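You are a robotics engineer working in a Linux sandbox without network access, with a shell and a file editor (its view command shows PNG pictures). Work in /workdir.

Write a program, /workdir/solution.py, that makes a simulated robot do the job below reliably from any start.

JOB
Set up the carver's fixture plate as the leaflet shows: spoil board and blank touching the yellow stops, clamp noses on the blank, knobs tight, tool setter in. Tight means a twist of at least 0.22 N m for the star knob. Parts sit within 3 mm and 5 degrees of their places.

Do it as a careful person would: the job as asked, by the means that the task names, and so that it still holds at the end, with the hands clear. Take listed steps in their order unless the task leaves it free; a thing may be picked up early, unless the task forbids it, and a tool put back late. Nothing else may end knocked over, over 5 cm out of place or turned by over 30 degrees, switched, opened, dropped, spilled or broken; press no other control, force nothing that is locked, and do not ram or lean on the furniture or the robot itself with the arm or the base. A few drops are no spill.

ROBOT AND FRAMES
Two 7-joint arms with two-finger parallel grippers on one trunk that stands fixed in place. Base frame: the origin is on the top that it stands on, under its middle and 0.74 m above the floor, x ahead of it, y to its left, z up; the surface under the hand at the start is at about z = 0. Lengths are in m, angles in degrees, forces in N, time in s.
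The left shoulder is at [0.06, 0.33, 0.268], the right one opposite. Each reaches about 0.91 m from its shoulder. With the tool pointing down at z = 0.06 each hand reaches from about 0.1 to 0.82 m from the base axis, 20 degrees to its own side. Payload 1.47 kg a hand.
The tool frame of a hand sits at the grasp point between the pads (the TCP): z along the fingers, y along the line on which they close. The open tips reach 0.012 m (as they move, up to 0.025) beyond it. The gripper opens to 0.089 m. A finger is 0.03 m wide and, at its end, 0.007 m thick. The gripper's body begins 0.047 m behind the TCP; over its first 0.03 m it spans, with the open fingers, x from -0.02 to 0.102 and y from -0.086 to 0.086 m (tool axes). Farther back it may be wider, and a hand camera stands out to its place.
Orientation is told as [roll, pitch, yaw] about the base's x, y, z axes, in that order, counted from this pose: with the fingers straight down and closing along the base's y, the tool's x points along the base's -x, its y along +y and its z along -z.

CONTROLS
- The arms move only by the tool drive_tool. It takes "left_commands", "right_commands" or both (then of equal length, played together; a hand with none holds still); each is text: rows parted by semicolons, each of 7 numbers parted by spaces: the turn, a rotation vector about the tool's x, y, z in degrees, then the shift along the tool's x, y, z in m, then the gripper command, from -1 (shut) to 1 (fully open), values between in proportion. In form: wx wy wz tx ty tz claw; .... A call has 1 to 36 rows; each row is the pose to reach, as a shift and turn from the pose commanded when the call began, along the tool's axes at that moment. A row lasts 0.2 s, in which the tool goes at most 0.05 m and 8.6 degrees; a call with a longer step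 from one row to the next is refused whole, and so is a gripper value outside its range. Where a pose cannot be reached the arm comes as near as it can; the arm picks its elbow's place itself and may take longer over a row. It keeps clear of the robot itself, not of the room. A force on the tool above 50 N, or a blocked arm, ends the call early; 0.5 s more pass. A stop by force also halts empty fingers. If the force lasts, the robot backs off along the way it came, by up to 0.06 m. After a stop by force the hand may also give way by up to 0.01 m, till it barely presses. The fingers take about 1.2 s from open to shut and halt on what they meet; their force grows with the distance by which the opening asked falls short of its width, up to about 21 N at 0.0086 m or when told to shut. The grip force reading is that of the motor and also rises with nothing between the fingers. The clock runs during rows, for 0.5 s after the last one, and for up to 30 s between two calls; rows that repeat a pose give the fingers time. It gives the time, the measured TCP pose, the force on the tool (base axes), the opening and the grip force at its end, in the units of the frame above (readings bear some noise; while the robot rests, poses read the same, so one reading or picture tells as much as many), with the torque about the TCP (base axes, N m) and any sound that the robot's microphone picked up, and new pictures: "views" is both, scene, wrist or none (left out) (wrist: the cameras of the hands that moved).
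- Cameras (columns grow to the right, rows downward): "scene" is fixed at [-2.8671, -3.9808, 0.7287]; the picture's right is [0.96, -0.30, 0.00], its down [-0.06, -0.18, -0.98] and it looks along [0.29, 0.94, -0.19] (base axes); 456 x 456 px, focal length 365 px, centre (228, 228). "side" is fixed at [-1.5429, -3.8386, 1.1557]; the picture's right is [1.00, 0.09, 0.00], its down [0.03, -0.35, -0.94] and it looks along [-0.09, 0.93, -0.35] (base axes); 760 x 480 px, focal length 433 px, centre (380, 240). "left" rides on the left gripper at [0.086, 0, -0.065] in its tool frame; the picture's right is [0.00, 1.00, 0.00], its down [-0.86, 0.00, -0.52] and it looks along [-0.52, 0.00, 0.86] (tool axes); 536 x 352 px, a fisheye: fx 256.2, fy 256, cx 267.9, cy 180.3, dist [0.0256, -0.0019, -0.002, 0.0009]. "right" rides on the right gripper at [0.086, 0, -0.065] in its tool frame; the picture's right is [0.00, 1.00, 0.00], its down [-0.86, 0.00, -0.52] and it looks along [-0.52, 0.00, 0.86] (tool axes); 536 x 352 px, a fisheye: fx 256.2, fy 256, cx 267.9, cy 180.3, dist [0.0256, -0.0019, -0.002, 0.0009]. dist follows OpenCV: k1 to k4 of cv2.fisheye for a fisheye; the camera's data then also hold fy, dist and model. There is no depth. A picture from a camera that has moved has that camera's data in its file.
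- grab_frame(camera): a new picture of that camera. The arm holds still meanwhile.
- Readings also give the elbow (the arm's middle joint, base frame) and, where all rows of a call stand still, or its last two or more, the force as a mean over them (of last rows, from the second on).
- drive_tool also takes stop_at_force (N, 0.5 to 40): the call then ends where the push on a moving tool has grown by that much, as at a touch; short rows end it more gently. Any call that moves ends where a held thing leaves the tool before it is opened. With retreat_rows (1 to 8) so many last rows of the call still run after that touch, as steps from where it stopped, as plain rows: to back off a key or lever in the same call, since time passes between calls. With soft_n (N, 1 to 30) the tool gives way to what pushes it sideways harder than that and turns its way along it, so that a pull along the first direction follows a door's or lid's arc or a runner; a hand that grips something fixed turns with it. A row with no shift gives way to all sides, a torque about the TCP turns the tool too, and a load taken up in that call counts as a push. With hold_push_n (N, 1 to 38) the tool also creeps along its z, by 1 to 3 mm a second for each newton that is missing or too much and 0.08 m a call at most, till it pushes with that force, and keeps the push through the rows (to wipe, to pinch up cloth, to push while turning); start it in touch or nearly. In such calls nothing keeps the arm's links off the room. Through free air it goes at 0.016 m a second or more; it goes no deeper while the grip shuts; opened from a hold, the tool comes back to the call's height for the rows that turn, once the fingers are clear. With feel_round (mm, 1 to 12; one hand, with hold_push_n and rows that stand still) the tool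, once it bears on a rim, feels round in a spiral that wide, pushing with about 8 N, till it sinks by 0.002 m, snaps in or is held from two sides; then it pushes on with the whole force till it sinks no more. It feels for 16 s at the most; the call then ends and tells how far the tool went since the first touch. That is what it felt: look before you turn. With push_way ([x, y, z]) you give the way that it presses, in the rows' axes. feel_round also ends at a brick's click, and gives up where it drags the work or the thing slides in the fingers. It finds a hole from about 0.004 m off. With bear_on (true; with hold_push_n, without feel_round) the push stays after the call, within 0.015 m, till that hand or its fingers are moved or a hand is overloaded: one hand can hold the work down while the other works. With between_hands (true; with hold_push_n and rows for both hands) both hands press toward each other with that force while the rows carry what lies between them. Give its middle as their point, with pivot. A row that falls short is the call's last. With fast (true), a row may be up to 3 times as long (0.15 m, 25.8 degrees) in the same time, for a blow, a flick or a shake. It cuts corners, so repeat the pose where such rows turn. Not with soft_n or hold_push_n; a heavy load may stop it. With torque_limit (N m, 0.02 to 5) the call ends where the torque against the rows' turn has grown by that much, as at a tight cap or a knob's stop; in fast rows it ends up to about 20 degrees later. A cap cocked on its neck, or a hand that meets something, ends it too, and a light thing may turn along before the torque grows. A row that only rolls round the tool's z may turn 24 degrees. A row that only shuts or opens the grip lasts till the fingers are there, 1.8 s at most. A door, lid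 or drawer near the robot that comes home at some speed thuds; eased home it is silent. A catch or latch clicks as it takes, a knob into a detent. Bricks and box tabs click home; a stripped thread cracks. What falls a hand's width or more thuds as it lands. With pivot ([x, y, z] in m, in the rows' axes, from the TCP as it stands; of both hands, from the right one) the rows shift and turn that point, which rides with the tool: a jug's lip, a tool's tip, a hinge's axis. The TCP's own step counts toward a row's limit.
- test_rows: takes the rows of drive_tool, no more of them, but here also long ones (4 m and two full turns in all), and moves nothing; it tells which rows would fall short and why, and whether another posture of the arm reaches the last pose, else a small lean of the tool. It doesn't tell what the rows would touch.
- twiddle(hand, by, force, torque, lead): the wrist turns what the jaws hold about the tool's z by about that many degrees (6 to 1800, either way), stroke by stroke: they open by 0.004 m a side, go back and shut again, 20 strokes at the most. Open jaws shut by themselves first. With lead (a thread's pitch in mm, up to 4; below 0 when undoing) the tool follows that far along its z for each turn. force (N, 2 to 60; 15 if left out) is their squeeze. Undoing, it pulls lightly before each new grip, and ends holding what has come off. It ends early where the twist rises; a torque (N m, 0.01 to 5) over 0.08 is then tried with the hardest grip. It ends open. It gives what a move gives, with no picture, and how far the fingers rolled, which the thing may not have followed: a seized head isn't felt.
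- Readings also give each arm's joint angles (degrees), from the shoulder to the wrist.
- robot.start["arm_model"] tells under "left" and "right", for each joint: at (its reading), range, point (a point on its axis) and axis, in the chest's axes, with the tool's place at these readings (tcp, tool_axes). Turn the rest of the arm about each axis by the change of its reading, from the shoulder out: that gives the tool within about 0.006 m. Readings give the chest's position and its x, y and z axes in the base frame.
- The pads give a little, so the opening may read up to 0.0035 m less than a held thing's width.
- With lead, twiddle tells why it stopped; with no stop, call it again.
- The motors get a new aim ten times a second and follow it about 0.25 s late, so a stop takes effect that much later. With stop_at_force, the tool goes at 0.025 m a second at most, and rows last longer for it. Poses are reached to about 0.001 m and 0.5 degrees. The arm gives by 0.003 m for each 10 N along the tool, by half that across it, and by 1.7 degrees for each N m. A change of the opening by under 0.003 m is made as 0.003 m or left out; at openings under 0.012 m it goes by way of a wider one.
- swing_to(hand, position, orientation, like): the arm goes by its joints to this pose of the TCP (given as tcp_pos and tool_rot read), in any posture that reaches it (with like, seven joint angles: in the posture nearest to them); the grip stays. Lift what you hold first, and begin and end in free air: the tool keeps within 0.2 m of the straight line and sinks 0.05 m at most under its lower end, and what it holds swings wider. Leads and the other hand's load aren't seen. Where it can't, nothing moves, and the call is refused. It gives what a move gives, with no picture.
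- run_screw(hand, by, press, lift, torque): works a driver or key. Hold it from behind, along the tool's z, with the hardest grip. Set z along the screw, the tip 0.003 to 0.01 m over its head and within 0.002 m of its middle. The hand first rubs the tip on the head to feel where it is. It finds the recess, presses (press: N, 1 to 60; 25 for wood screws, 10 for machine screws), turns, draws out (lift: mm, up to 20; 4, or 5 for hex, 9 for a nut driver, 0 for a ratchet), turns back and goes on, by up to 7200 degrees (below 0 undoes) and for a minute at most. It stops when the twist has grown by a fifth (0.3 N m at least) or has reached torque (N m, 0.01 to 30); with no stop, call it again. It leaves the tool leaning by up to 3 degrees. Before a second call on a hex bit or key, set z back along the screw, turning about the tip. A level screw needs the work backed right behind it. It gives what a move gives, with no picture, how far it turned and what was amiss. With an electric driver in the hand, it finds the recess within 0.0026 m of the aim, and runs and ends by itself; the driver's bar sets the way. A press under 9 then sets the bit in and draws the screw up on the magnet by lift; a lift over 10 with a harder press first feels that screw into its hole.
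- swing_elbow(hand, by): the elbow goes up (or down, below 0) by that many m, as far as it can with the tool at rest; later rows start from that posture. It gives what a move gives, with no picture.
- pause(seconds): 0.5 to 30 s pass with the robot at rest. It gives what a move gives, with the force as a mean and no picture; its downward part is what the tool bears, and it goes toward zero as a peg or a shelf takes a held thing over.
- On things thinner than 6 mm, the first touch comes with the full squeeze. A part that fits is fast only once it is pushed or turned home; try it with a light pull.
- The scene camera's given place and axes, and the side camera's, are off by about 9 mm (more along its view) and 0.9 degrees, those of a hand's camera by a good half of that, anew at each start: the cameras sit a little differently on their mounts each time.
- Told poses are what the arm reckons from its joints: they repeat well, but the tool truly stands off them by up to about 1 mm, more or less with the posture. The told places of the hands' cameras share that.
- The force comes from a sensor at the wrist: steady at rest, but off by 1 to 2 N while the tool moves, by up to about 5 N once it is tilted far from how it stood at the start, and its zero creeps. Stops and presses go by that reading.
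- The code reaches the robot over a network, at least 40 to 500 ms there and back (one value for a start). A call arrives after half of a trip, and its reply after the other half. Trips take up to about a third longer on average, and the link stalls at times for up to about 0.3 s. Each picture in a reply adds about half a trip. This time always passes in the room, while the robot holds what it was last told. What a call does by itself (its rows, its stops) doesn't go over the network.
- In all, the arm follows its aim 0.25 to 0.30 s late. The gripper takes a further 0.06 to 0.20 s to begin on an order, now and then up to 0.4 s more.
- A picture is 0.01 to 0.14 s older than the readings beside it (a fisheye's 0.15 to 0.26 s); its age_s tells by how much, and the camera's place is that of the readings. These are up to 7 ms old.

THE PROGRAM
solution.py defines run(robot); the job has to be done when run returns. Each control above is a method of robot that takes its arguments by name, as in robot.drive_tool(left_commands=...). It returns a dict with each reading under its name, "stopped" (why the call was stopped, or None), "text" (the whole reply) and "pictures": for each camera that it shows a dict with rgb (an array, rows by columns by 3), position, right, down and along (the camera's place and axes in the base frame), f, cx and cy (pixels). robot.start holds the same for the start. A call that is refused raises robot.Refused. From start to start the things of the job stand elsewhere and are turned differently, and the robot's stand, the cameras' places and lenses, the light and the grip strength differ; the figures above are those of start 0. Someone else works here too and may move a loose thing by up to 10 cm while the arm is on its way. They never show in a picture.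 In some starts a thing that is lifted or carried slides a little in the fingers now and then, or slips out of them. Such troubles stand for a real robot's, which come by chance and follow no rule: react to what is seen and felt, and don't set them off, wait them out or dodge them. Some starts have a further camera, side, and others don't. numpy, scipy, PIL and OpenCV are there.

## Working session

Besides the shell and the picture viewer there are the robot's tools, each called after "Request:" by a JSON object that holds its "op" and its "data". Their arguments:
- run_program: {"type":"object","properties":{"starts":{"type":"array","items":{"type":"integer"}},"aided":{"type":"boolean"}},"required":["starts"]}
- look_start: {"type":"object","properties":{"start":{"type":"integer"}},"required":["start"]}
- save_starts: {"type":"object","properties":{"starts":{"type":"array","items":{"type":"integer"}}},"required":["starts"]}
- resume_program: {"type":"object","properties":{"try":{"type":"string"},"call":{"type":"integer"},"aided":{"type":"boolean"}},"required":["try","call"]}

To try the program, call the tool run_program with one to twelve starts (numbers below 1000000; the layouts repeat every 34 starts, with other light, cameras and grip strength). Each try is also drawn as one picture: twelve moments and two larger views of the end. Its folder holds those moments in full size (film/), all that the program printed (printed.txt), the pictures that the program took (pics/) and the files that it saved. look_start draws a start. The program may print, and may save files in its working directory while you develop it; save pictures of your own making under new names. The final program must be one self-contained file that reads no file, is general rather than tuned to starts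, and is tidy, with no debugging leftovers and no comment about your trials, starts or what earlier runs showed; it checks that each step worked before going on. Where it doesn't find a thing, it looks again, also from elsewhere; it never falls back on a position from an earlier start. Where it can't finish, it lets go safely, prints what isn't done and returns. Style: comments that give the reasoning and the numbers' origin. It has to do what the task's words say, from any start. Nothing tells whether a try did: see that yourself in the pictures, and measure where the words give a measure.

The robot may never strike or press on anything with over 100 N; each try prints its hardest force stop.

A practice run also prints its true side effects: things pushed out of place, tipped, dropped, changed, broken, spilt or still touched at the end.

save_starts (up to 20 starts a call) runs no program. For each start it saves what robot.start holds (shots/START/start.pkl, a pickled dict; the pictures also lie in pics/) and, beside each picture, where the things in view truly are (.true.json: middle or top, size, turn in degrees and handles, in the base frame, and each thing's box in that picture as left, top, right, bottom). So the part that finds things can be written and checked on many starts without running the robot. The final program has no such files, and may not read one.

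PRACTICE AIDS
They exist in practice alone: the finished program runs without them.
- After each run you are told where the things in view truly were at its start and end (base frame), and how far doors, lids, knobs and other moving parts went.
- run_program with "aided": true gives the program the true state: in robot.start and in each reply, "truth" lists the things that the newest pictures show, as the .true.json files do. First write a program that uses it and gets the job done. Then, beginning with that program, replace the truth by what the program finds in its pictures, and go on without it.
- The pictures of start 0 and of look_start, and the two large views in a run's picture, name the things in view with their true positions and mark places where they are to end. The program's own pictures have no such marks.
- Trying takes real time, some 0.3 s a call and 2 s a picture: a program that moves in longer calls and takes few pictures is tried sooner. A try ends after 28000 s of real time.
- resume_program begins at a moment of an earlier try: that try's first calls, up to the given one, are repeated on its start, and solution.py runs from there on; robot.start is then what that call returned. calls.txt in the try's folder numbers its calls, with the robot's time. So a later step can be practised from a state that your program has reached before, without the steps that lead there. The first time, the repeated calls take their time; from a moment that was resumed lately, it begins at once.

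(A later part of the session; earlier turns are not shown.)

Request:
{"op": "run_program", "data": {"starts": [526,527,528,529,530,531,532,533]}}

```text
start 526: the program ran to its end; ended at 1299 s after 451 calls; force stops 0; side effects: none; picture: runs/046_start526/film.png
truly, at the start (base frame, m): yellow stop middle [0.154, 0.052, 0.018], turned 21.0 degrees; red heel post middle [0.222, 0.154, 0.021], turned 1.0 degrees; blue strap clamp middle [0.331, -0.365, 0.005], turned -38.0 degrees; yellow stop middle [0.576, 0.262, 0.018], turned -117.0 degrees; red heel post middle [0.275, 0.291, 0.021], turned -72.0 degrees; blue strap clamp middle [0.54, -0.506, 0.005], turned -31.0 degrees; yellow stop middle [0.49, 0.296, 0.018], turned 54.0 degrees; red heel post middle [0.329, 0.078, 0.011], turned -180.0 degrees; blue strap clamp middle [0.447, -0.296, 0.005], turned 9.0 degrees; spoil board middle [0.158, 0.168, 0.005], turned -93.0 degrees; thick carving blank middle [0.351, 0.232, 0.009], turned -88.0 degrees; green tool setter middle [0.187, -0.338, 0.016], turned -106.0 degrees; star knob middle [0.467, -0.124, 0.012], turned 64.0 degrees; star knob middle [0.342, -0.469, 0.012], turned 118.0 degrees; star knob middle [0.385, -0.553, 0.012], turned 39.0 degrees; drilled post block middle [0.453, 0.173, 0.01], turned -90.0 degrees
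truly, at the end (base frame, m): yellow stop middle [0.37, -0.152, 0.023], turned -13.0 degrees; red heel post middle [0.245, -0.054, 0.026], turned -5.0 degrees; blue strap clamp middle [0.393, -0.102, 0.051], turned 90.0 degrees; yellow stop middle [0.333, -0.003, 0.023], turned 162.0 degrees; blue strap clamp middle [0.275, -0.15, 0.051], turned -90.0 degrees; yellow stop middle [0.37, -0.052, 0.023], turned -53.0 degrees; red heel post middle [0.245, -0.15, 0.026], turned 8.0 degrees; blue strap clamp middle [0.274, -0.054, 0.051], turned -90.0 degrees; spoil board middle [0.334, -0.102, 0.023], turned 90.0 degrees; thick carving blank middle [0.334, -0.102, 0.037], turned -90.0 degrees; green tool setter middle [0.403, -0.21, 0.026], turned -88.0 degrees; star knob middle [0.383, -0.102, 0.067], turned -178.0 degrees; star knob middle [0.283, -0.054, 0.067], turned -105.0 degrees; star knob middle [0.283, -0.15, 0.067], turned -138.0 degrees
red heel post: the fingers did not close on it.
The fixture is set up.
calls 452 cpu 40

start 527: the program ran to its end; ended at 1234 s after 420 calls; force stops 0; side effects: none; picture: runs/046_start527/film.png
truly, at the start (base frame, m): yellow stop middle [0.596, 0.119, 0.018], turned -84.0 degrees; red heel post middle [0.073, 0.182, 0.021], turned -52.0 degrees; blue strap clamp middle [0.228, -0.294, 0.005], turned -104.0 degrees; yellow stop middle [0.193, -0.002, 0.018], turned 154.0 degrees; red heel post middle [0.487, -0.115, 0.021], turned 0.0 degrees; blue strap clamp middle [0.296, -0.562, 0.005], turned -144.0 degrees; yellow stop middle [0.484, 0.055, 0.018], turned -138.0 degrees; red heel post middle [0.432, 0.063, 0.021], turned 55.0 degrees; blue strap clamp middle [0.075, -0.478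, 0.005], turned 14.0 degrees; spoil board middle [0.258, 0.173, 0.005], turned -89.0 degrees; thick carving blank middle [0.335, 0.182, 0.009], turned -93.0 degrees; green tool setter middle [0.194, -0.589, 0.016], turned 101.0 degrees; star knob middle [0.489, -0.01, 0.012], turned 171.0 degrees; star knob middle [0.16, -0.084, 0.012], turned -71.0 degrees; star knob middle [0.308, -0.311, 0.012], turned -63.0 degrees; leaflet middle [0.622, -0.132, 0.133], turned -90.0 degrees
truly, at the end (base frame, m): yellow stop middle [0.37, -0.052, 0.023], turned -169.0 degrees; red heel post middle [0.245, -0.054, 0.026], turned -9.0 degrees; blue strap clamp middle [0.392, -0.103, 0.051], turned 90.0 degrees; yellow stop middle [0.37, -0.152, 0.023], turned 168.0 degrees; red heel post middle [0.245, -0.15, 0.026], turned -16.0 degrees; blue strap clamp middle [0.274, -0.054, 0.051], turned -90.0 degrees; yellow stop middle [0.333, -0.003, 0.023], turned -102.0 degrees; blue strap clamp middle [0.274, -0.15, 0.051], turned -90.0 degrees; spoil board middle [0.334, -0.101, 0.023], turned -90.0 degrees; thick carving blank middle [0.334, -0.102, 0.037], turned -90.0 degrees; green tool setter middle [0.403, -0.21, 0.026], turned -92.0 degrees; star knob middle [0.283, -0.15, 0.067], turned -109.0 degrees; star knob middle [0.383, -0.102, 0.067], turned -14.0 degrees; star knob middle [0.283, -0.054, 0.067], turned 136.0 degrees
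The fixture is set up.
calls 421 cpu 40

start 528: the program ran to its end; ended at 1727 s after 527 calls; force stops 0; side effects: none; picture: runs/046_start528/film.png
truly, at the start (base frame, m): yellow stop middle [0.399, 0.113, 0.018], turned -29.0 degrees; red heel post middle [0.354, 0.422, 0.021], turned -142.0 degrees; blue strap clamp middle [0.18, -0.454, 0.005], turned -48.0 degrees; yellow stop middle [0.189, 0.298, 0.018], turned 7.0 degrees; red heel post middle [0.539, 0.311, 0.011], turned 82.0 degrees; blue strap clamp middle [0.499, -0.433, 0.005], turned -108.0 degrees; yellow stop middle [0.095, -0.028, 0.018], turned -160.0 degrees; red heel post middle [0.451, -0.016, 0.021], turned -111.0 degrees; blue strap clamp middle [0.425, -0.158, 0.005], turned -149.0 degrees; spoil board middle [0.209, 0.23, 0.005], turned -104.0 degrees; thick carving blank middle [0.32, 0.255, 0.009], turned -90.0 degrees; green tool setter middle [0.195, -0.251, 0.016], turned 87.0 degrees; star knob middle [0.305, -0.344, 0.012], turned -90.0 degrees; star knob middle [0.092, -0.436, 0.012], turned 27.0 degrees; star knob middle [0.407, -0.317, 0.012], turned 144.0 degrees; leaflet middle [0.582, -0.084, 0.133], turned -91.0 degrees
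truly, at the end (base frame, m): yellow stop middle [0.283, 0.047, 0.023], turned -5.0 degrees; red heel post middle [0.371, -0.052, 0.026], turned 133.0 degrees; blue strap clamp middle [0.225, -0.1, 0.051], turned -89.0 degrees; yellow stop middle [0.32, -0.002, 0.023], turned 92.0 degrees; blue strap clamp middle [0.224, -0.004, 0.051], turned -90.0 degrees; yellow stop middle [0.32, -0.102, 0.023], turned 166.0 degrees; red heel post middle [0.195, -0.004, 0.026], turned -118.0 degrees; blue strap clamp middle [0.342, -0.051, 0.051], turned 90.0 degrees; spoil board middle [0.284, -0.051, 0.023], turned 90.0 degrees; thick carving blank middle [0.284, -0.052, 0.037], turned -90.0 degrees; green tool setter middle [0.353, -0.16, 0.026], turned 76.0 degrees; star knob middle [0.233, -0.004, 0.067], turned 1.0 degrees; star knob middle [0.233, -0.1, 0.067], turned -78.0 degrees; star knob middle [0.333, -0.052, 0.067], turned 164.0 degrees
[293] REFUSED swing_to it found no way there; nothing moved
red heel post: the fingers did not close on it.
The fixture is set up.
calls 528 cpu 61

start 529: the program ran to its end; ended at 1304 s after 462 calls; force stops 0; side effects: none; picture: runs/046_start529/film.png
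truly, at the start (base frame, m): yellow stop middle [0.595, 0.344, 0.018], turned -89.0 degrees; red heel post middle [0.535, 0.44, 0.021], turned 7.0 degrees; blue strap clamp middle [0.398, -0.139, 0.005], turned 63.0 degrees; yellow stop middle [0.472, 0.471, 0.018], turned -144.0 degrees; red heel post middle [0.439, 0.139, 0.021], turned -64.0 degrees; blue strap clamp middle [0.254, -0.303, 0.005], turned 89.0 degrees; yellow stop middle [0.416, 0.245, 0.018], turned -106.0 degrees; red heel post middle [0.154, 0.317, 0.021], turned 163.0 degrees; blue strap clamp middle [0.091, -0.074, 0.005], turned -138.0 degrees; spoil board middle [0.282, 0.548, 0.005], turned 25.0 degrees; thick carving blank middle [0.274, 0.369, 0.009], turned -94.0 degrees; green tool setter middle [0.287, -0.101, 0.016], turned -155.0 degrees; star knob middle [0.166, -0.139, 0.012], turned -2.0 degrees; star knob middle [0.131, -0.23, 0.012], turned 97.0 degrees; star knob middle [0.126, 0.007, 0.012], turned 2.0 degrees; drilled post block middle [0.403, 0.373, 0.01], turned -90.0 degrees
truly, at the end (base frame, m): yellow stop middle [0.283, 0.197, 0.023], turned 176.0 degrees; red heel post middle [0.371, 0.098, 0.026], turned -62.0 degrees; blue strap clamp middle [0.343, 0.099, 0.051], turned 89.0 degrees; yellow stop middle [0.32, 0.148, 0.023], turned 103.0 degrees; red heel post middle [0.195, 0.146, 0.026], turned -30.0 degrees; blue strap clamp middle [0.224, 0.05, 0.051], turned -90.0 degrees; yellow stop middle [0.32, 0.048, 0.023], turned -140.0 degrees; red heel post middle [0.195, 0.05, 0.026], turned 112.0 degrees; blue strap clamp middle [0.224, 0.146, 0.051], turned -90.0 degrees; spoil board middle [0.284, 0.099, 0.023], turned -90.0 degrees; thick carving blank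 middle [0.284, 0.098, 0.037], turned -90.0 degrees; green tool setter middle [0.353, -0.01, 0.026], turned 179.0 degrees; star knob middle [0.333, 0.098, 0.067], turned 166.0 degrees; star knob middle [0.233, 0.05, 0.067], turned 30.0 degrees; star knob middle [0.233, 0.146, 0.067], turned -150.0 degrees
The fixture is set up.
calls 463 cpu 47

start 530: the program ran to its end; ended at 1396 s after 455 calls; force stops 0; side effects: none; picture: runs/046_start530/film.png
truly, at the start (base frame, m): yellow stop middle [0.671, 0.222, 0.018], turned -164.0 degrees; red heel post middle [0.614, 0.128, 0.021], turned -83.0 degrees; blue strap clamp middle [0.327, -0.336, 0.005], turned 141.0 degrees; yellow stop middle [0.133, 0.036, 0.018], turned 49.0 degrees; red heel post middle [0.155, 0.207, 0.021], turned 153.0 degrees; blue strap clamp middle [0.249, -0.562, 0.005], turned 112.0 degrees; yellow stop middle [0.581, 0.248, 0.018], turned 101.0 degrees; red heel post middle [0.543, 0.161, 0.021], turned -71.0 degrees; blue strap clamp middle [0.543, -0.471, 0.005], turned -116.0 degrees; spoil board middle [0.261, 0.16, 0.005], turned -90.0 degrees; thick carving blank middle [0.349, 0.182, 0.009], turned -96.0 degrees; green tool setter middle [0.319, -0.482, 0.016], turned -138.0 degrees; star knob middle [0.472, -0.398, 0.012], turned -126.0 degrees; star knob middle [0.155, -0.236, 0.012], turned 122.0 degrees; star knob middle [0.398, -0.422, 0.012], turned 7.0 degrees; drilled post block middle [0.453, 0.173, 0.01], turned -90.0 degrees
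truly, at the end (base frame, m): blue strap clamp middle [0.392, -0.102, 0.051], turned 90.0 degrees; yellow stop middle [0.37, -0.152, 0.023], turned 16.0 degrees; blue strap clamp middle [0.275, -0.15, 0.051], turned -90.0 degrees; red heel post middle [0.245, -0.15, 0.026], turned -70.0 degrees; blue strap clamp middle [0.273, -0.054, 0.051], turned -90.0 degrees; spoil board middle [0.334, -0.101, 0.023], turned -90.0 degrees; thick carving blank middle [0.334, -0.102, 0.037], turned -90.0 degrees; green tool setter middle [0.403, -0.21, 0.026], turned 105.0 degrees; star knob middle [0.383, -0.102, 0.067], turned 72.0 degrees; star knob middle [0.283, -0.15, 0.067], turned -116.0 degrees; star knob middle [0.283, -0.054, 0.067], turned -119.0 degrees
red heel post: the fingers did not close on it.
[255] REFUSED swing_to it found no way there; nothing moved
The fixture is set up.
calls 456 cpu 46

start 531: the program ran to its end; ended at 1269 s after 445 calls; force stops 0; side effects: none; picture: runs/046_start531/film.png
truly, at the start (base frame, m): yellow stop middle [0.292, 0.108, 0.018], turned -30.0 degrees; red heel post middle [0.111, 0.148, 0.021], turned -33.0 degrees; blue strap clamp middle [0.327, -0.28, 0.005], turned -102.0 degrees; yellow stop middle [0.498, 0.31, 0.018], turned 126.0 degrees; red heel post middle [0.477, -0.165, 0.021], turned -17.0 degrees; blue strap clamp middle [0.175, -0.192, 0.005], turned 173.0 degrees; yellow stop middle [0.49, 0.023, 0.008], turned 102.0 degrees; red heel post middle [0.487, 0.353, 0.021], turned -61.0 degrees; blue strap clamp middle [0.229, -0.49, 0.005], turned 114.0 degrees; spoil board middle [0.227, 0.142, 0.005], turned -131.0 degrees; thick carving blank middle [0.357, 0.168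, 0.009], turned -87.0 degrees; green tool setter middle [0.442, -0.35, 0.016], turned -10.0 degrees; star knob middle [0.485, -0.253, 0.012], turned 77.0 degrees; star knob middle [0.475, -0.038, 0.012], turned 83.0 degrees; star knob middle [0.252, -0.348, 0.012], turned -82.0 degrees; drilled post block middle [0.453, 0.173, 0.01], turned -90.0 degrees
truly, at the end (base frame, m): yellow stop middle [0.37, -0.052, 0.023], turned -79.0 degrees; red heel post middle [0.245, -0.054, 0.026], turned 54.0 degrees; blue strap clamp middle [0.274, -0.054, 0.051], turned -91.0 degrees; yellow stop middle [0.333, -0.003, 0.023], turned 38.0 degrees; red heel post middle [0.245, -0.15, 0.026], turned -40.0 degrees; blue strap clamp middle [0.393, -0.103, 0.051], turned 90.0 degrees; yellow stop middle [0.37, -0.152, 0.023], turned 18.0 degrees; red heel post middle [0.421, -0.102, 0.026], turned -108.0 degrees; blue strap clamp middle [0.274, -0.15, 0.051], turned -90.0 degrees; spoil board middle [0.334, -0.101, 0.023], turned -90.0 degrees; thick carving blank middle [0.334, -0.102, 0.037], turned -91.0 degrees; green tool setter middle [0.403, -0.211, 0.026], turned 121.0 degrees; star knob middle [0.283, -0.15, 0.067], turned 175.0 degrees; star knob middle [0.283, -0.054, 0.067], turned -178.0 degrees; star knob middle [0.383, -0.102, 0.067], turned 16.0 degrees
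The fixture is set up.
calls 446 cpu 48

start 532: the program ran to its end; ended at 1306 s after 420 calls; force stops 0; side effects: none; picture: runs/046_start532/film.png
truly, at the start (base frame, m): yellow stop middle [0.297, 0.064, 0.018], turned 93.0 degrees; red heel post middle [0.408, 0.317, 0.021], turned 15.0 degrees; blue strap clamp middle [0.134, -0.153, 0.005], turned -23.0 degrees; yellow stop middle [0.452, -0.133, 0.018], turned 61.0 degrees; red heel post middle [0.58, 0.223, 0.021], turned 100.0 degrees; blue strap clamp middle [0.235, -0.286, 0.005], turned 70.0 degrees; yellow stop middle [0.294, 0.182, 0.018], turned -89.0 degrees; red heel post middle [0.472, 0.297, 0.021], turned 49.0 degrees; blue strap clamp middle [0.218, -0.544, 0.005], turned -94.0 degrees; spoil board middle [0.148, 0.141, 0.005], turned 59.0 degrees; thick carving blank middle [0.351, 0.194, 0.009], turned -89.0 degrees; green tool setter middle [0.253, -0.412, 0.016], turned -53.0 degrees; star knob middle [0.475, -0.019, 0.012], turned -156.0 degrees; star knob middle [0.486, -0.568, 0.012], turned 90.0 degrees; star knob middle [0.47, -0.258, 0.012], turned 141.0 degrees; drilled post block middle [0.453, 0.173, 0.01], turned -90.0 degrees
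truly, at the end (base frame, m): yellow stop middle [0.37, -0.152, 0.023], turned 10.0 degrees; red heel post middle [0.245, -0.15, 0.026], turned -43.0 degrees; blue strap clamp middle [0.393, -0.103, 0.051], turned 90.0 degrees; yellow stop middle [0.37, -0.052, 0.023], turned 120.0 degrees; red heel post middle [0.245, -0.054, 0.026], turned 47.0 degrees; blue strap clamp middle [0.274, -0.055, 0.051], turned -90.0 degrees; yellow stop middle [0.333, -0.003, 0.023], turned -64.0 degrees; blue strap clamp middle [0.274, -0.149, 0.051], turned -90.0 degrees; spoil board middle [0.334, -0.101, 0.023], turned -90.0 degrees; thick carving blank middle [0.334, -0.102, 0.037], turned -90.0 degrees; green tool setter middle [0.402, -0.21, 0.026], turned 63.0 degrees; star knob middle [0.283, -0.15, 0.067], turned -61.0 degrees; star knob middle [0.283, -0.054, 0.067], turned -44.0 degrees; star knob middle [0.383, -0.102, 0.067], turned 64.0 degrees
The fixture is set up.
calls 421 cpu 44

start 533: the program ran to its end; ended at 1425 s after 411 calls; force stops 0; side effects: none; picture: runs/046_start533/film.png
truly, at the start (base frame, m): yellow stop middle [0.244, 0.229, 0.018], turned -59.0 degrees; red heel post middle [0.289, 0.251, 0.021], turned 174.0 degrees; blue strap clamp middle [0.484, -0.124, 0.005], turned -178.0 degrees; yellow stop middle [0.491, -0.008, 0.018], turned 152.0 degrees; red heel post middle [0.492, 0.394, 0.021], turned -27.0 degrees; blue strap clamp middle [0.152, -0.258, 0.005], turned 83.0 degrees; yellow stop middle [0.185, 0.251, 0.018], turned 121.0 degrees; red heel post middle [0.134, 0.086, 0.021], turned -25.0 degrees; blue strap clamp middle [0.219, -0.373, 0.005], turned -101.0 degrees; spoil board middle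 [0.078, 0.163, 0.005], turned 129.0 degrees; thick carving blank middle [0.346, 0.273, 0.009], turned -91.0 degrees; green tool setter middle [0.525, -0.418, 0.016], turned -163.0 degrees; star knob middle [0.392, -0.404, 0.012], turned 64.0 degrees; star knob middle [0.179, -0.175, 0.012], turned -172.0 degrees; star knob middle [0.448, -0.304, 0.012], turned 78.0 degrees; leaflet middle [0.622, -0.032, 0.133], turned -90.0 degrees
truly, at the end (base frame, m): yellow stop middle [0.37, 0.048, 0.023], turned -65.0 degrees; red heel post middle [0.245, 0.046, 0.026], turned 121.0 degrees; blue strap clamp middle [0.273, 0.046, 0.051], turned -90.0 degrees; yellow stop middle [0.37, -0.052, 0.023], turned 143.0 degrees; red heel post middle [0.421, -0.002, 0.026], turned -127.0 degrees; blue strap clamp middle [0.392, -0.002, 0.051], turned 90.0 degrees; yellow stop middle [0.333, 0.097, 0.023], turned 167.0 degrees; blue strap clamp middle [0.274, -0.049, 0.051], turned -90.0 degrees; spoil board middle [0.334, -0.001, 0.023], turned -90.0 degrees; thick carving blank middle [0.334, -0.002, 0.037], turned -90.0 degrees; green tool setter middle [0.404, -0.11, 0.026], turned -121.0 degrees; star knob middle [0.283, -0.05, 0.067], turned -109.0 degrees; star knob middle [0.383, -0.002, 0.067], turned -13.0 degrees; star knob middle [0.283, 0.046, 0.067], turned -136.0 degrees
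The fixture is set up.
calls 412 cpu 45
```

```bash
cd /workdir && export OMP_NUM_THREADS=1 && cat endg.py && python3 endg.py '046_*' v/e.png
```

```text
import sys,glob,cv2,numpy as np,os
runs=sorted(glob.glob('runs/'+sys.argv[1]))
ims=[]
for r in runs:
    p=sorted(glob.glob(r+'/pics/*.png'),key=lambda p:int(os.path.basename(p).split('_')[0]))[-1]
    i=cv2.resize(cv2.imread(p),(536,352))
    cv2.putText(i,r[5:]+' '+os.path.basename(p),(60,14),0,.45,(0,255,255),1)
    ims.append(i)
while len(ims)%3: ims.append(np.zeros_like(ims[0]))
cv2.imwrite(sys.argv[2],np.vstack([np.hstack(ims[k:k+3]) for k in range(0,len(ims),3)]))
```

View /workdir/v/e.png

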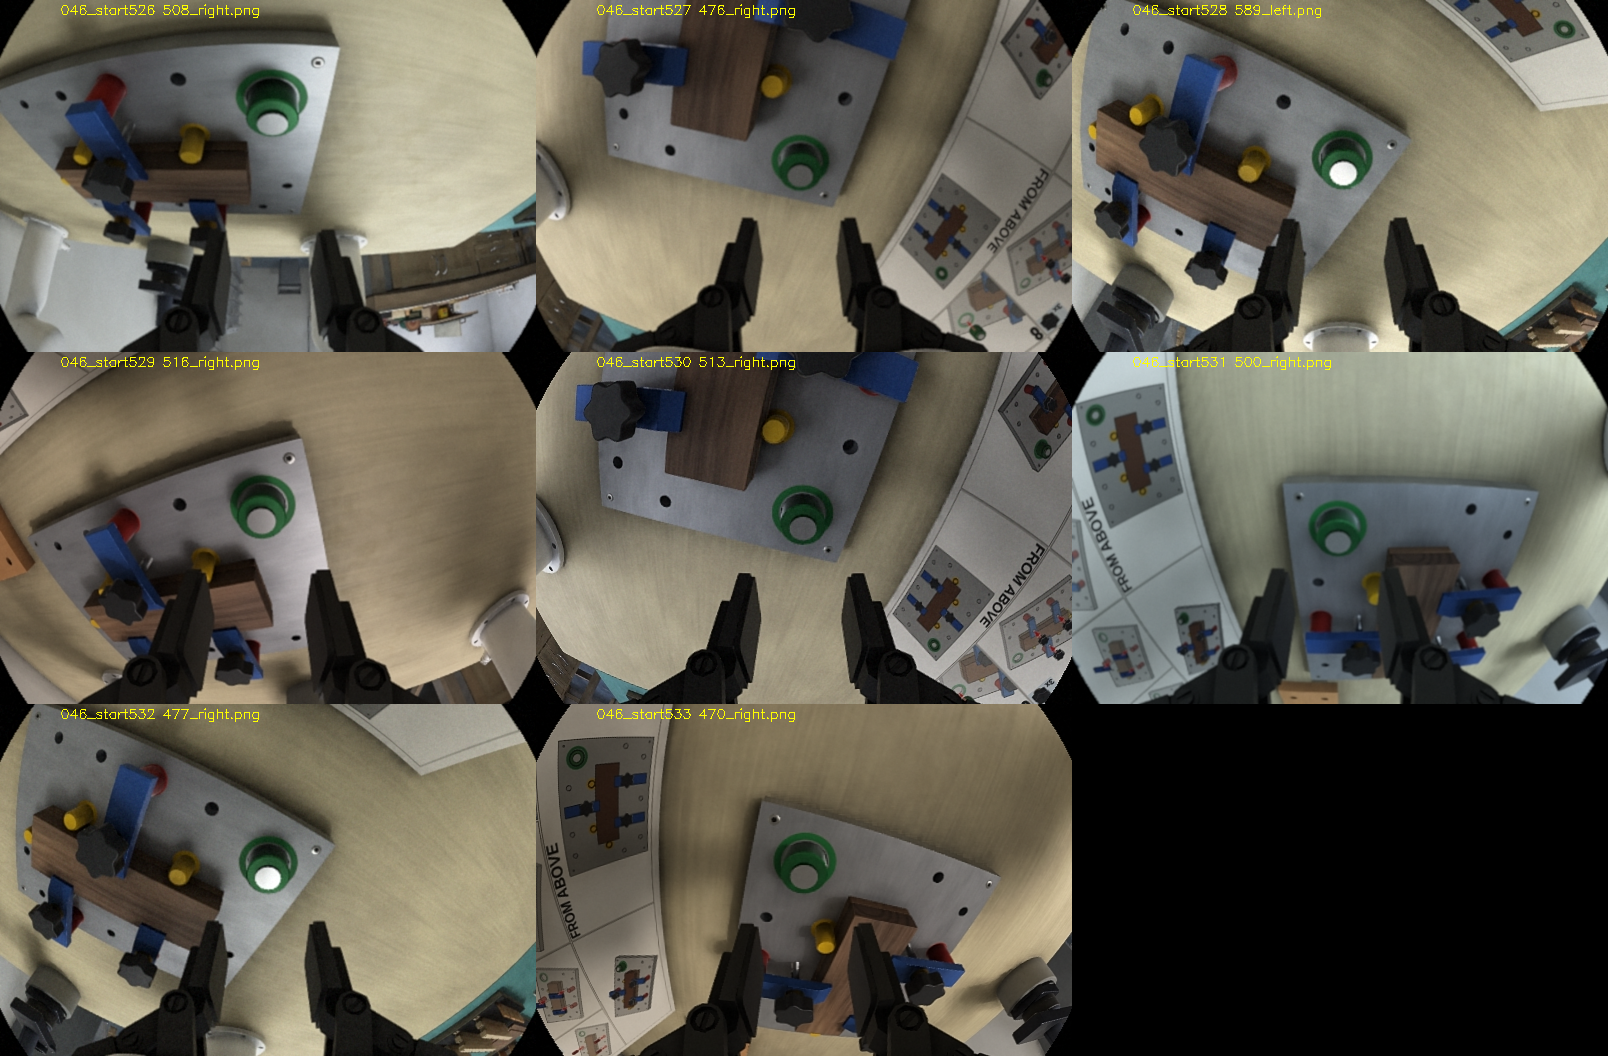

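Request:
{"op": "run_program", "data": {"starts": [534,535,536,537,538,539,540,541]}}

```text
start 534: the program ran to its end; ended at 1353 s after 460 calls; force stops 0; side effects: none; picture: runs/047_start534/film.png
truly, at the start (base frame, m): yellow stop middle [0.551, 0.327, 0.018], turned 32.0 degrees; red heel post middle [0.369, 0.277, 0.021], turned 113.0 degrees; blue strap clamp middle [0.296, -0.172, 0.005], turned 177.0 degrees; yellow stop middle [0.48, 0.157, 0.018], turned 17.0 degrees; red heel post middle [0.445, 0.529, 0.021], turned 87.0 degrees; blue strap clamp middle [0.479, -0.043, 0.005], turned 154.0 degrees; yellow stop middle [0.261, 0.334, 0.018], turned 91.0 degrees; red heel post middle [0.479, 0.22, 0.011], turned 88.0 degrees; blue strap clamp middle [0.321, -0.376, 0.005], turned 115.0 degrees; spoil board middle [0.176, 0.35, 0.005], turned -83.0 degrees; thick carving blank middle [0.338, 0.4, 0.009], turned -99.0 degrees; green tool setter middle [0.343, -0.254, 0.016], turned 19.0 degrees; star knob middle [0.458, -0.166, 0.012], turned -88.0 degrees; star knob middle [0.561, -0.208, 0.012], turned -145.0 degrees; star knob middle [0.283, -0.288, 0.012], turned -153.0 degrees; leaflet middle [0.622, 0.068, 0.133], turned -90.0 degrees
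truly, at the end (base frame, m): red heel post middle [0.245, 0.147, 0.026], turned 59.0 degrees; blue strap clamp middle [0.393, 0.099, 0.051], turned 89.0 degrees; yellow stop middle [0.37, 0.048, 0.023], turned 53.0 degrees; red heel post middle [0.421, 0.098, 0.026], turned 47.0 degrees; blue strap clamp middle [0.273, 0.147, 0.051], turned -91.0 degrees; yellow stop middle [0.37, 0.148, 0.023], turned 101.0 degrees; red heel post middle [0.245, 0.05, 0.026], turned 7.0 degrees; blue strap clamp middle [0.273, 0.05, 0.051], turned -90.0 degrees; spoil board middle [0.334, 0.098, 0.023], turned -90.0 degrees; thick carving blank middle [0.334, 0.098, 0.037], turned 90.0 degrees; green tool setter middle [0.403, -0.01, 0.026], turned -25.0 degrees; star knob middle [0.283, 0.146, 0.067], turned 90.0 degrees; star knob middle [0.383, 0.098, 0.067], turned -57.0 degrees; star knob middle [0.283, 0.05, 0.067], turned -108.0 degrees
spoil board: there is no room to set it down as it is held.
[108] REFUSED swing_to it found no way there; nothing moved
red heel post: there is no room to set it down as it is held.
The fixture is set up.
calls 461 cpu 47

start 535: the program ran to its end; ended at 1320 s after 444 calls; force stops 0; side effects: none; picture: runs/047_start535/film.png
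truly, at the start (base frame, m): yellow stop middle [0.16, 0.14, 0.018], turned -5.0 degrees; red heel post middle [0.546, 0.28, 0.021], turned 22.0 degrees; blue strap clamp middle [0.139, -0.126, 0.005], turned 105.0 degrees; yellow stop middle [0.194, 0.297, 0.018], turned 82.0 degrees; red heel post middle [0.431, 0.217, 0.011], turned -4.0 degrees; blue strap clamp middle [0.179, 0.052, 0.005], turned 160.0 degrees; yellow stop middle [0.502, 0.196, 0.018], turned 60.0 degrees; red heel post middle [0.496, -0.014, 0.021], turned 32.0 degrees; blue strap clamp middle [0.333, -0.283, 0.005], turned 128.0 degrees; spoil board middle [0.264, 0.339, 0.005], turned -94.0 degrees; thick carving blank middle [0.351, 0.429, 0.009], turned 95.0 degrees; green tool setter middle [0.264, -0.178, 0.016], turned -107.0 degrees; star knob middle [0.454, -0.149, 0.012], turned 109.0 degrees; star knob middle [0.423, -0.252, 0.012], turned 76.0 degrees; star knob middle [0.253, -0.413, 0.012], turned 65.0 degrees; leaflet middle [0.629, -0.028, 0.133], turned -91.0 degrees
truly, at the end (base frame, m): yellow stop middle [0.333, 0.147, 0.023], turned -42.0 degrees; blue strap clamp middle [0.275, 0.096, 0.051], turned -90.0 degrees; yellow stop middle [0.37, 0.099, 0.023], turned 34.0 degrees; blue strap clamp middle [0.392, 0.048, 0.051], turned 90.0 degrees; yellow stop middle [0.37, -0.002, 0.023], turned -11.0 degrees; red heel post middle [0.245, 0.096, 0.026], turned 23.0 degrees; blue strap clamp middle [0.274, 0.0, 0.051], turned -90.0 degrees; spoil board middle [0.334, 0.049, 0.023], turned 90.0 degrees; thick carving blank middle [0.334, 0.048, 0.037], turned 90.0 degrees; green tool setter middle [0.403, -0.06, 0.026], turned 161.0 degrees; star knob middle [0.383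, 0.048, 0.067], turned -161.0 degrees; star knob middle [0.283, 0.096, 0.067], turned -105.0 degrees; star knob middle [0.283, 0.0, 0.067], turned -50.0 degrees
red heel post: there is no room to set it down as it is held.
The fixture is set up.
calls 445 cpu 43

start 536: the program ran to its end; ended at 1292 s after 435 calls; force stops 0; side effects: none; picture: runs/047_start536/film.png
truly, at the start (base frame, m): yellow stop middle [0.277, 0.287, 0.018], turned -128.0 degrees; red heel post middle [0.541, 0.475, 0.021], turned -11.0 degrees; blue strap clamp middle [0.481, 0.152, 0.005], turned -150.0 degrees; yellow stop middle [0.589, 0.302, 0.018], turned -166.0 degrees; red heel post middle [0.167, 0.279, 0.011], turned 61.0 degrees; blue strap clamp middle [0.149, 0.067, 0.005], turned 57.0 degrees; yellow stop middle [0.285, 0.368, 0.018], turned 93.0 degrees; red heel post middle [0.545, 0.308, 0.021], turned -92.0 degrees; blue strap clamp middle [0.529, -0.321, 0.005], turned -94.0 degrees; spoil board middle [0.476, 0.521, 0.005], turned 167.0 degrees; thick carving blank middle [0.275, 0.503, 0.009], turned -95.0 degrees; green tool setter middle [0.343, -0.095, 0.016], turned -159.0 degrees; star knob middle [0.274, -0.306, 0.012], turned 8.0 degrees; star knob middle [0.441, -0.333, 0.012], turned -123.0 degrees; star knob middle [0.49, -0.189, 0.012], turned -105.0 degrees; drilled post block middle [0.453, 0.373, 0.01], turned -90.0 degrees
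truly, at the end (base frame, m): yellow stop middle [0.37, 0.048, 0.023], turned -139.0 degrees; red heel post middle [0.421, 0.098, 0.026], turned -30.0 degrees; blue strap clamp middle [0.392, 0.098, 0.051], turned 90.0 degrees; red heel post middle [0.245, 0.05, 0.026], turned 133.0 degrees; blue strap clamp middle [0.274, 0.147, 0.051], turned -90.0 degrees; yellow stop middle [0.37, 0.148, 0.023], turned 143.0 degrees; red heel post middle [0.245, 0.146, 0.026], turned 179.0 degrees; blue strap clamp middle [0.274, 0.05, 0.051], turned -90.0 degrees; spoil board middle [0.334, 0.099, 0.023], turned 90.0 degrees; thick carving blank middle [0.334, 0.098, 0.037], turned -90.0 degrees; green tool setter middle [0.403, -0.01, 0.026], turned -154.0 degrees; star knob middle [0.283, 0.05, 0.067], turned 43.0 degrees; star knob middle [0.383, 0.098, 0.067], turned 15.0 degrees; star knob middle [0.283, 0.146, 0.067], turned 74.0 degrees
[254] REFUSED swing_to it found no way there; nothing moved
The fixture is set up.
calls 436 cpu 42

start 537: the program ran to its end; ended at 1400 s after 457 calls; force stops 0; side effects: none; picture: runs/047_start537/film.png
truly, at the start (base frame, m): yellow stop middle [0.342, 0.163, 0.008], turned -4.0 degrees; red heel post middle [0.43, 0.103, 0.021], turned -66.0 degrees; blue strap clamp middle [0.311, -0.254, 0.005], turned 163.0 degrees; yellow stop middle [0.586, 0.299, 0.018], turned 131.0 degrees; red heel post middle [0.201, 0.201, 0.021], turned -61.0 degrees; blue strap clamp middle [0.444, -0.394, 0.005], turned 80.0 degrees; yellow stop middle [0.206, 0.261, 0.018], turned 170.0 degrees; red heel post middle [0.529, 0.342, 0.021], turned -45.0 degrees; blue strap clamp middle [0.227, -0.229, 0.005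], turned 45.0 degrees; spoil board middle [0.067, 0.197, 0.005], turned 2.0 degrees; thick carving blank middle [0.29, 0.299, 0.009], turned -90.0 degrees; green tool setter middle [0.373, -0.341, 0.016], turned 3.0 degrees; star knob middle [0.232, -0.499, 0.012], turned -51.0 degrees; star knob middle [0.211, -0.357, 0.012], turned -38.0 degrees; star knob middle [0.287, -0.402, 0.012], turned -108.0 degrees; drilled post block middle [0.403, 0.273, 0.01], turned -90.0 degrees
truly, at the end (base frame, m): yellow stop middle [0.32, -0.052, 0.023], turned -18.0 degrees; red heel post middle [0.195, 0.046, 0.026], turned 60.0 degrees; blue strap clamp middle [0.224, 0.046, 0.051], turned -90.0 degrees; yellow stop middle [0.283, 0.097, 0.023], turned -169.0 degrees; red heel post middle [0.195, -0.05, 0.026], turned -139.0 degrees; blue strap clamp middle [0.223, -0.051, 0.051], turned -90.0 degrees; yellow stop middle [0.32, 0.048, 0.023], turned 123.0 degrees; red heel post middle [0.371, -0.002, 0.026], turned -28.0 degrees; blue strap clamp middle [0.342, -0.003, 0.051], turned 90.0 degrees; spoil board middle [0.284, -0.001, 0.023], turned 90.0 degrees; thick carving blank middle [0.284, -0.002, 0.037], turned -90.0 degrees; green tool setter middle [0.354, -0.11, 0.026], turned -121.0 degrees; star knob middle [0.333, -0.002, 0.067], turned -161.0 degrees; star knob middle [0.233, -0.05, 0.067], turned -64.0 degrees; star knob middle [0.233, 0.046, 0.067], turned -87.0 degrees
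The fixture is set up.
calls 458 cpu 42

start 538: the program ran to its end; ended at 1367 s after 461 calls; force stops 0; side effects: none; picture: runs/047_start538/film.png
truly, at the start (base frame, m): yellow stop middle [0.115, -0.03, 0.018], turned 137.0 degrees; red heel post middle [0.098, 0.042, 0.021], turned 162.0 degrees; blue strap clamp middle [0.149, -0.231, 0.005], turned 44.0 degrees; yellow stop middle [0.139, 0.049, 0.018], turned -135.0 degrees; red heel post middle [0.239, 0.11, 0.021], turned 150.0 degrees; blue strap clamp middle [0.193, -0.546, 0.005], turned -1.0 degrees; yellow stop middle [0.566, 0.068, 0.018], turned -165.0 degrees; red heel post middle [0.34, 0.32, 0.021], turned 145.0 degrees; blue strap clamp middle [0.447, -0.406, 0.005], turned -26.0 degrees; spoil board middle [0.254, 0.203, 0.005], turned -91.0 degrees; thick carving blank middle [0.344, 0.188, 0.009], turned -99.0 degrees; green tool setter middle [0.083, -0.444, 0.016], turned 75.0 degrees; star knob middle [0.377, -0.29, 0.012], turned 3.0 degrees; star knob middle [0.342, -0.372, 0.012], turned -40.0 degrees; star knob middle [0.427, -0.508, 0.012], turned 116.0 degrees; drilled post block middle [0.453, 0.173, 0.01], turned -90.0 degrees
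truly, at the end (base frame, m): yellow stop middle [0.37, -0.052, 0.023], turned -146.0 degrees; blue strap clamp middle [0.274, -0.151, 0.051], turned -90.0 degrees; yellow stop middle [0.333, -0.003, 0.023], turned -123.0 degrees; red heel post middle [0.245, -0.054, 0.026], turned 119.0 degrees; blue strap clamp middle [0.274, -0.054, 0.051], turned -90.0 degrees; yellow stop middle [0.37, -0.152, 0.023], turned -141.0 degrees; red heel post middle [0.421, -0.102, 0.026], turned 22.0 degrees; blue strap clamp middle [0.393, -0.101, 0.051], turned 90.0 degrees; spoil board middle [0.334, -0.101, 0.023], turned -90.0 degrees; thick carving blank middle [0.334, -0.101, 0.037], turned -90.0 degrees; green tool setter middle [0.402, -0.21, 0.026], turned 155.0 degrees; star knob middle [0.383, -0.102, 0.067], turned 91.0 degrees; star knob middle [0.283, -0.054, 0.067], turned 149.0 degrees; star knob middle [0.283, -0.15, 0.067], turned -108.0 degrees
blank: the fingers did not close on it.
The fixture is set up.
calls 462 cpu 46

start 539: the program ran to its end; ended at 1303 s after 452 calls; force stops 0; side effects: none; picture: runs/047_start539/film.png
truly, at the start (base frame, m): yellow stop middle [0.559, 0.237, 0.018], turned -150.0 degrees; red heel post middle [0.442, 0.331, 0.021], turned 4.0 degrees; blue strap clamp middle [0.24, -0.579, 0.005], turned 127.0 degrees; yellow stop middle [0.451, -0.017, 0.018], turned 37.0 degrees; red heel post middle [0.514, 0.335, 0.021], turned 173.0 degrees; blue strap clamp middle [0.465, -0.389, 0.005], turned -158.0 degrees; yellow stop middle [0.473, 0.294, 0.018], turned -4.0 degrees; red heel post middle [0.475, 0.032, 0.021], turned -171.0 degrees; blue strap clamp middle [0.273, -0.399, 0.005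], turned 164.0 degrees; spoil board middle [0.151, 0.177, 0.005], turned 100.0 degrees; thick carving blank middle [0.338, 0.201, 0.009], turned -87.0 degrees; green tool setter middle [0.198, -0.311, 0.016], turned 173.0 degrees; star knob middle [0.148, -0.201, 0.012], turned -122.0 degrees; star knob middle [0.386, -0.341, 0.012], turned 17.0 degrees; star knob middle [0.257, -0.293, 0.012], turned 134.0 degrees; leaflet middle [0.622, -0.09, 0.133], turned -89.0 degrees
truly, at the end (base frame, m): red heel post middle [0.245, -0.054, 0.026], turned -131.0 degrees; blue strap clamp middle [0.274, -0.15, 0.051], turned -89.0 degrees; yellow stop middle [0.37, -0.152, 0.023], turned 34.0 degrees; red heel post middle [0.421, -0.102, 0.026], turned 62.0 degrees; blue strap clamp middle [0.274, -0.054, 0.051], turned -91.0 degrees; yellow stop middle [0.37, -0.052, 0.023], turned -79.0 degrees; blue strap clamp middle [0.393, -0.101, 0.051], turned 89.0 degrees; spoil board middle [0.334, -0.101, 0.023], turned -90.0 degrees; thick carving blank middle [0.334, -0.101, 0.037], turned -90.0 degrees; green tool setter middle [0.403, -0.21, 0.026], turned 158.0 degrees; star knob middle [0.283, -0.15, 0.067], turned -123.0 degrees; star knob middle [0.283, -0.054, 0.067], turned -166.0 degrees; star knob middle [0.383, -0.102, 0.067], turned -120.0 degrees
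spoil board: the fingers met something beside it.
strap clamp: it did not come up with the hand.
The fixture is set up.
calls 453 cpu 39

start 540: the program ran to its end; ended at 1263 s after 437 calls; force stops 0; side effects: none; picture: runs/047_start540/film.png
truly, at the start (base frame, m): yellow stop middle [0.572, 0.292, 0.018], turned -116.0 degrees; red heel post middle [0.253, 0.332, 0.021], turned -126.0 degrees; blue strap clamp middle [0.479, -0.393, 0.005], turned -51.0 degrees; yellow stop middle [0.289, 0.159, 0.018], turned -55.0 degrees; red heel post middle [0.46, -0.067, 0.021], turned -29.0 degrees; blue strap clamp middle [0.345, -0.218, 0.005], turned 78.0 degrees; yellow stop middle [0.457, 0.01, 0.018], turned 126.0 degrees; red heel post middle [0.538, 0.28, 0.011], turned 92.0 degrees; blue strap clamp middle [0.494, -0.142, 0.005], turned 179.0 degrees; spoil board middle [0.178, 0.187, 0.005], turned -96.0 degrees; thick carving blank middle [0.346, 0.273, 0.009], turned -91.0 degrees; green tool setter middle [0.161, 0.01, 0.016], turned -59.0 degrees; star knob middle [0.497, -0.306, 0.012], turned -25.0 degrees; star knob middle [0.337, -0.31, 0.012], turned -59.0 degrees; star knob middle [0.357, -0.377, 0.012], turned 111.0 degrees; drilled post block middle [0.448, 0.28, 0.01], turned -88.0 degrees
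truly, at the end (base frame, m): blue strap clamp middle [0.275, 0.047, 0.051], turned -89.0 degrees; yellow stop middle [0.37, 0.048, 0.023], turned -55.0 degrees; red heel post middle [0.245, 0.046, 0.026], turned 19.0 degrees; blue strap clamp middle [0.392, -0.001, 0.051], turned 91.0 degrees; yellow stop middle [0.37, -0.052, 0.023], turned 129.0 degrees; red heel post middle [0.245, -0.05, 0.026], turned 70.0 degrees; blue strap clamp middle [0.273, -0.05, 0.051], turned -89.0 degrees; spoil board middle [0.334, -0.001, 0.023], turned 90.0 degrees; thick carving blank middle [0.334, -0.002, 0.037], turned -90.0 degrees; green tool setter middle [0.403, -0.11, 0.026], turned -89.0 degrees; star knob middle [0.383, -0.002, 0.067], turned 89.0 degrees; star knob middle [0.283, 0.046, 0.067], turned 61.0 degrees; star knob middle [0.283, -0.05, 0.067], turned -78.0 degrees
The fixture is set up.
calls 438 cpu 56

start 541: the program ran to its end; ended at 1381 s after 446 calls; force stops 0; side effects: none; picture: runs/047_start541/film.png
truly, at the start (base frame, m): yellow stop middle [0.619, 0.386, 0.018], turned -58.0 degrees; red heel post middle [0.441, 0.355, 0.021], turned 79.0 degrees; blue strap clamp middle [0.155, 0.237, 0.005], turned -180.0 degrees; yellow stop middle [0.62, 0.476, 0.018], turned -62.0 degrees; red heel post middle [0.546, 0.442, 0.011], turned -86.0 degrees; blue strap clamp middle [0.103, -0.003, 0.005], turned 75.0 degrees; yellow stop middle [0.612, 0.521, 0.018], turned 117.0 degrees; red heel post middle [0.377, 0.355, 0.021], turned -14.0 degrees; blue strap clamp middle [0.428, -0.183, 0.005], turned 134.0 degrees; spoil board middle [0.154, 0.464, 0.005], turned -102.0 degrees; thick carving blank middle [0.315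, 0.491, 0.009], turned -70.0 degrees; green tool setter middle [0.315, -0.028, 0.016], turned 66.0 degrees; star knob middle [0.141, -0.098, 0.012], turned 133.0 degrees; star knob middle [0.404, -0.004, 0.012], turned -114.0 degrees; star knob middle [0.196, -0.016, 0.012], turned 49.0 degrees; leaflet middle [0.602, 0.141, 0.133], turned -93.0 degrees
truly, at the end (base frame, m): yellow stop middle [0.37, 0.148, 0.023], turned -156.0 degrees; red heel post middle [0.245, 0.246, 0.026], turned 12.0 degrees; blue strap clamp middle [0.392, 0.197, 0.051], turned 90.0 degrees; yellow stop middle [0.37, 0.248, 0.023], turned -146.0 degrees; red heel post middle [0.245, 0.15, 0.026], turned -66.0 degrees; blue strap clamp middle [0.275, 0.15, 0.051], turned -90.0 degrees; red heel post middle [0.421, 0.198, 0.026], turned -123.0 degrees; blue strap clamp middle [0.274, 0.245, 0.051], turned -90.0 degrees; spoil board middle [0.334, 0.198, 0.023], turned -90.0 degrees; thick carving blank middle [0.334, 0.198, 0.037], turned -90.0 degrees; green tool setter middle [0.403, 0.09, 0.026], turned 87.0 degrees; star knob middle [0.283, 0.15, 0.067], turned -78.0 degrees; star knob middle [0.283, 0.246, 0.067], turned -23.0 degrees; star knob middle [0.383, 0.198, 0.067], turned -133.0 degrees
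The fixture is set up.
calls 447 cpu 48
```

```bash
cd /workdir && export OMP_NUM_THREADS=1 && grep -n -B3 -A3 "met something" runs/047_start539/dev.txt | cut -c1-170; grep -n -B3 -A3 "did not close" runs/047_start538/dev.txt | cut -c1-170; for r in 526 528 530; do grep -h -B1 -A1 "did not close" runs/046_start$r/dev.txt | cut -c1-170; done; grep -c . runs/047_start539/calls.txt; python3 endg.py '047_*' v/e.png
```

```text
17-[98]    check yellow stop misfit 0.28 off 0.4 turned 0.0
18-[98]    check yellow stop misfit 0.38 off 1.2 turned 0.0
19-[98]    check yellow stop misfit 0.38 off 0.3 turned 0.0
20:spoil board: the fingers met something beside it.
21-[120] grip spoil board right tilt 0 open 0.0559 at [0.205 0.21  0.005] fit [ 0.82 -0.08  0.3 ] 0.0894 0.8 0.99726576 q [77, 30, -3, 113, 3, 37, -31]
22-[124] in hand [-0.91  0.14  1.17] -0.0319 0.1154 0.1171 
23-[124] plate [ 0.249 -0.191  0.134]
30-[155]    check yellow stop misfit 0.27 off 0.7 turned 0.0
31-[155]    check yellow stop misfit 0.18 off 0.2 turned 0.0
32-[155]    check spoil board misfit 0.07 off 0.8 turned 0.1
33:blank: the fingers did not close on it.
34-[175] grip blank right tilt 0 open 0.056 at [0.291 0.201 0.009] fit [-0.539  0.205  0.268] 0.183 0.98 0.99193525 q [78, 37, -13, 101, 12, 44, -24]
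35-[179] in hand [0.188 0.13  0.564] -0.2001 0.18 0.1666 
36-[179] plate [-0.295  0.033 -0.084]
[238]    check red heel post misfit 0.29 off 0.4 turned 0.0
red heel post: the fingers did not close on it.
[260] grip red heel post right tilt 30 open 0.0217 at [0.374 0.117 0.012] fit [-0.497 -0.002  0.189] 0.2459 0.86 0.85750103 q [68, 54, -11, 70, -5, 84, -26]
[295] in hand [ 0.017 -0.025  0.559] 0.4649 0.0139 0.011 
red heel post: the fingers did not close on it.
[324] grip red heel post left tilt 30 open 0.0215 at [0.539 0.379 0.011] fit [ 0.146  0.144 -0.055] 0.2262 0.86 0.788676 q [-6, 16, 1, 137, 91, 14, 62]
[206]    check red heel post misfit 0.33 off 0.5 turned 0.0
red heel post: the fingers did not close on it.
[227] grip red heel post left tilt 30 open 0.0221 at [0.155 0.207 0.021] fit [-0.06   0.271 -0.095] 0.0485 0.87 0.8821419 q [26, -14, 25, 164, 8, 59, -4]
452
```

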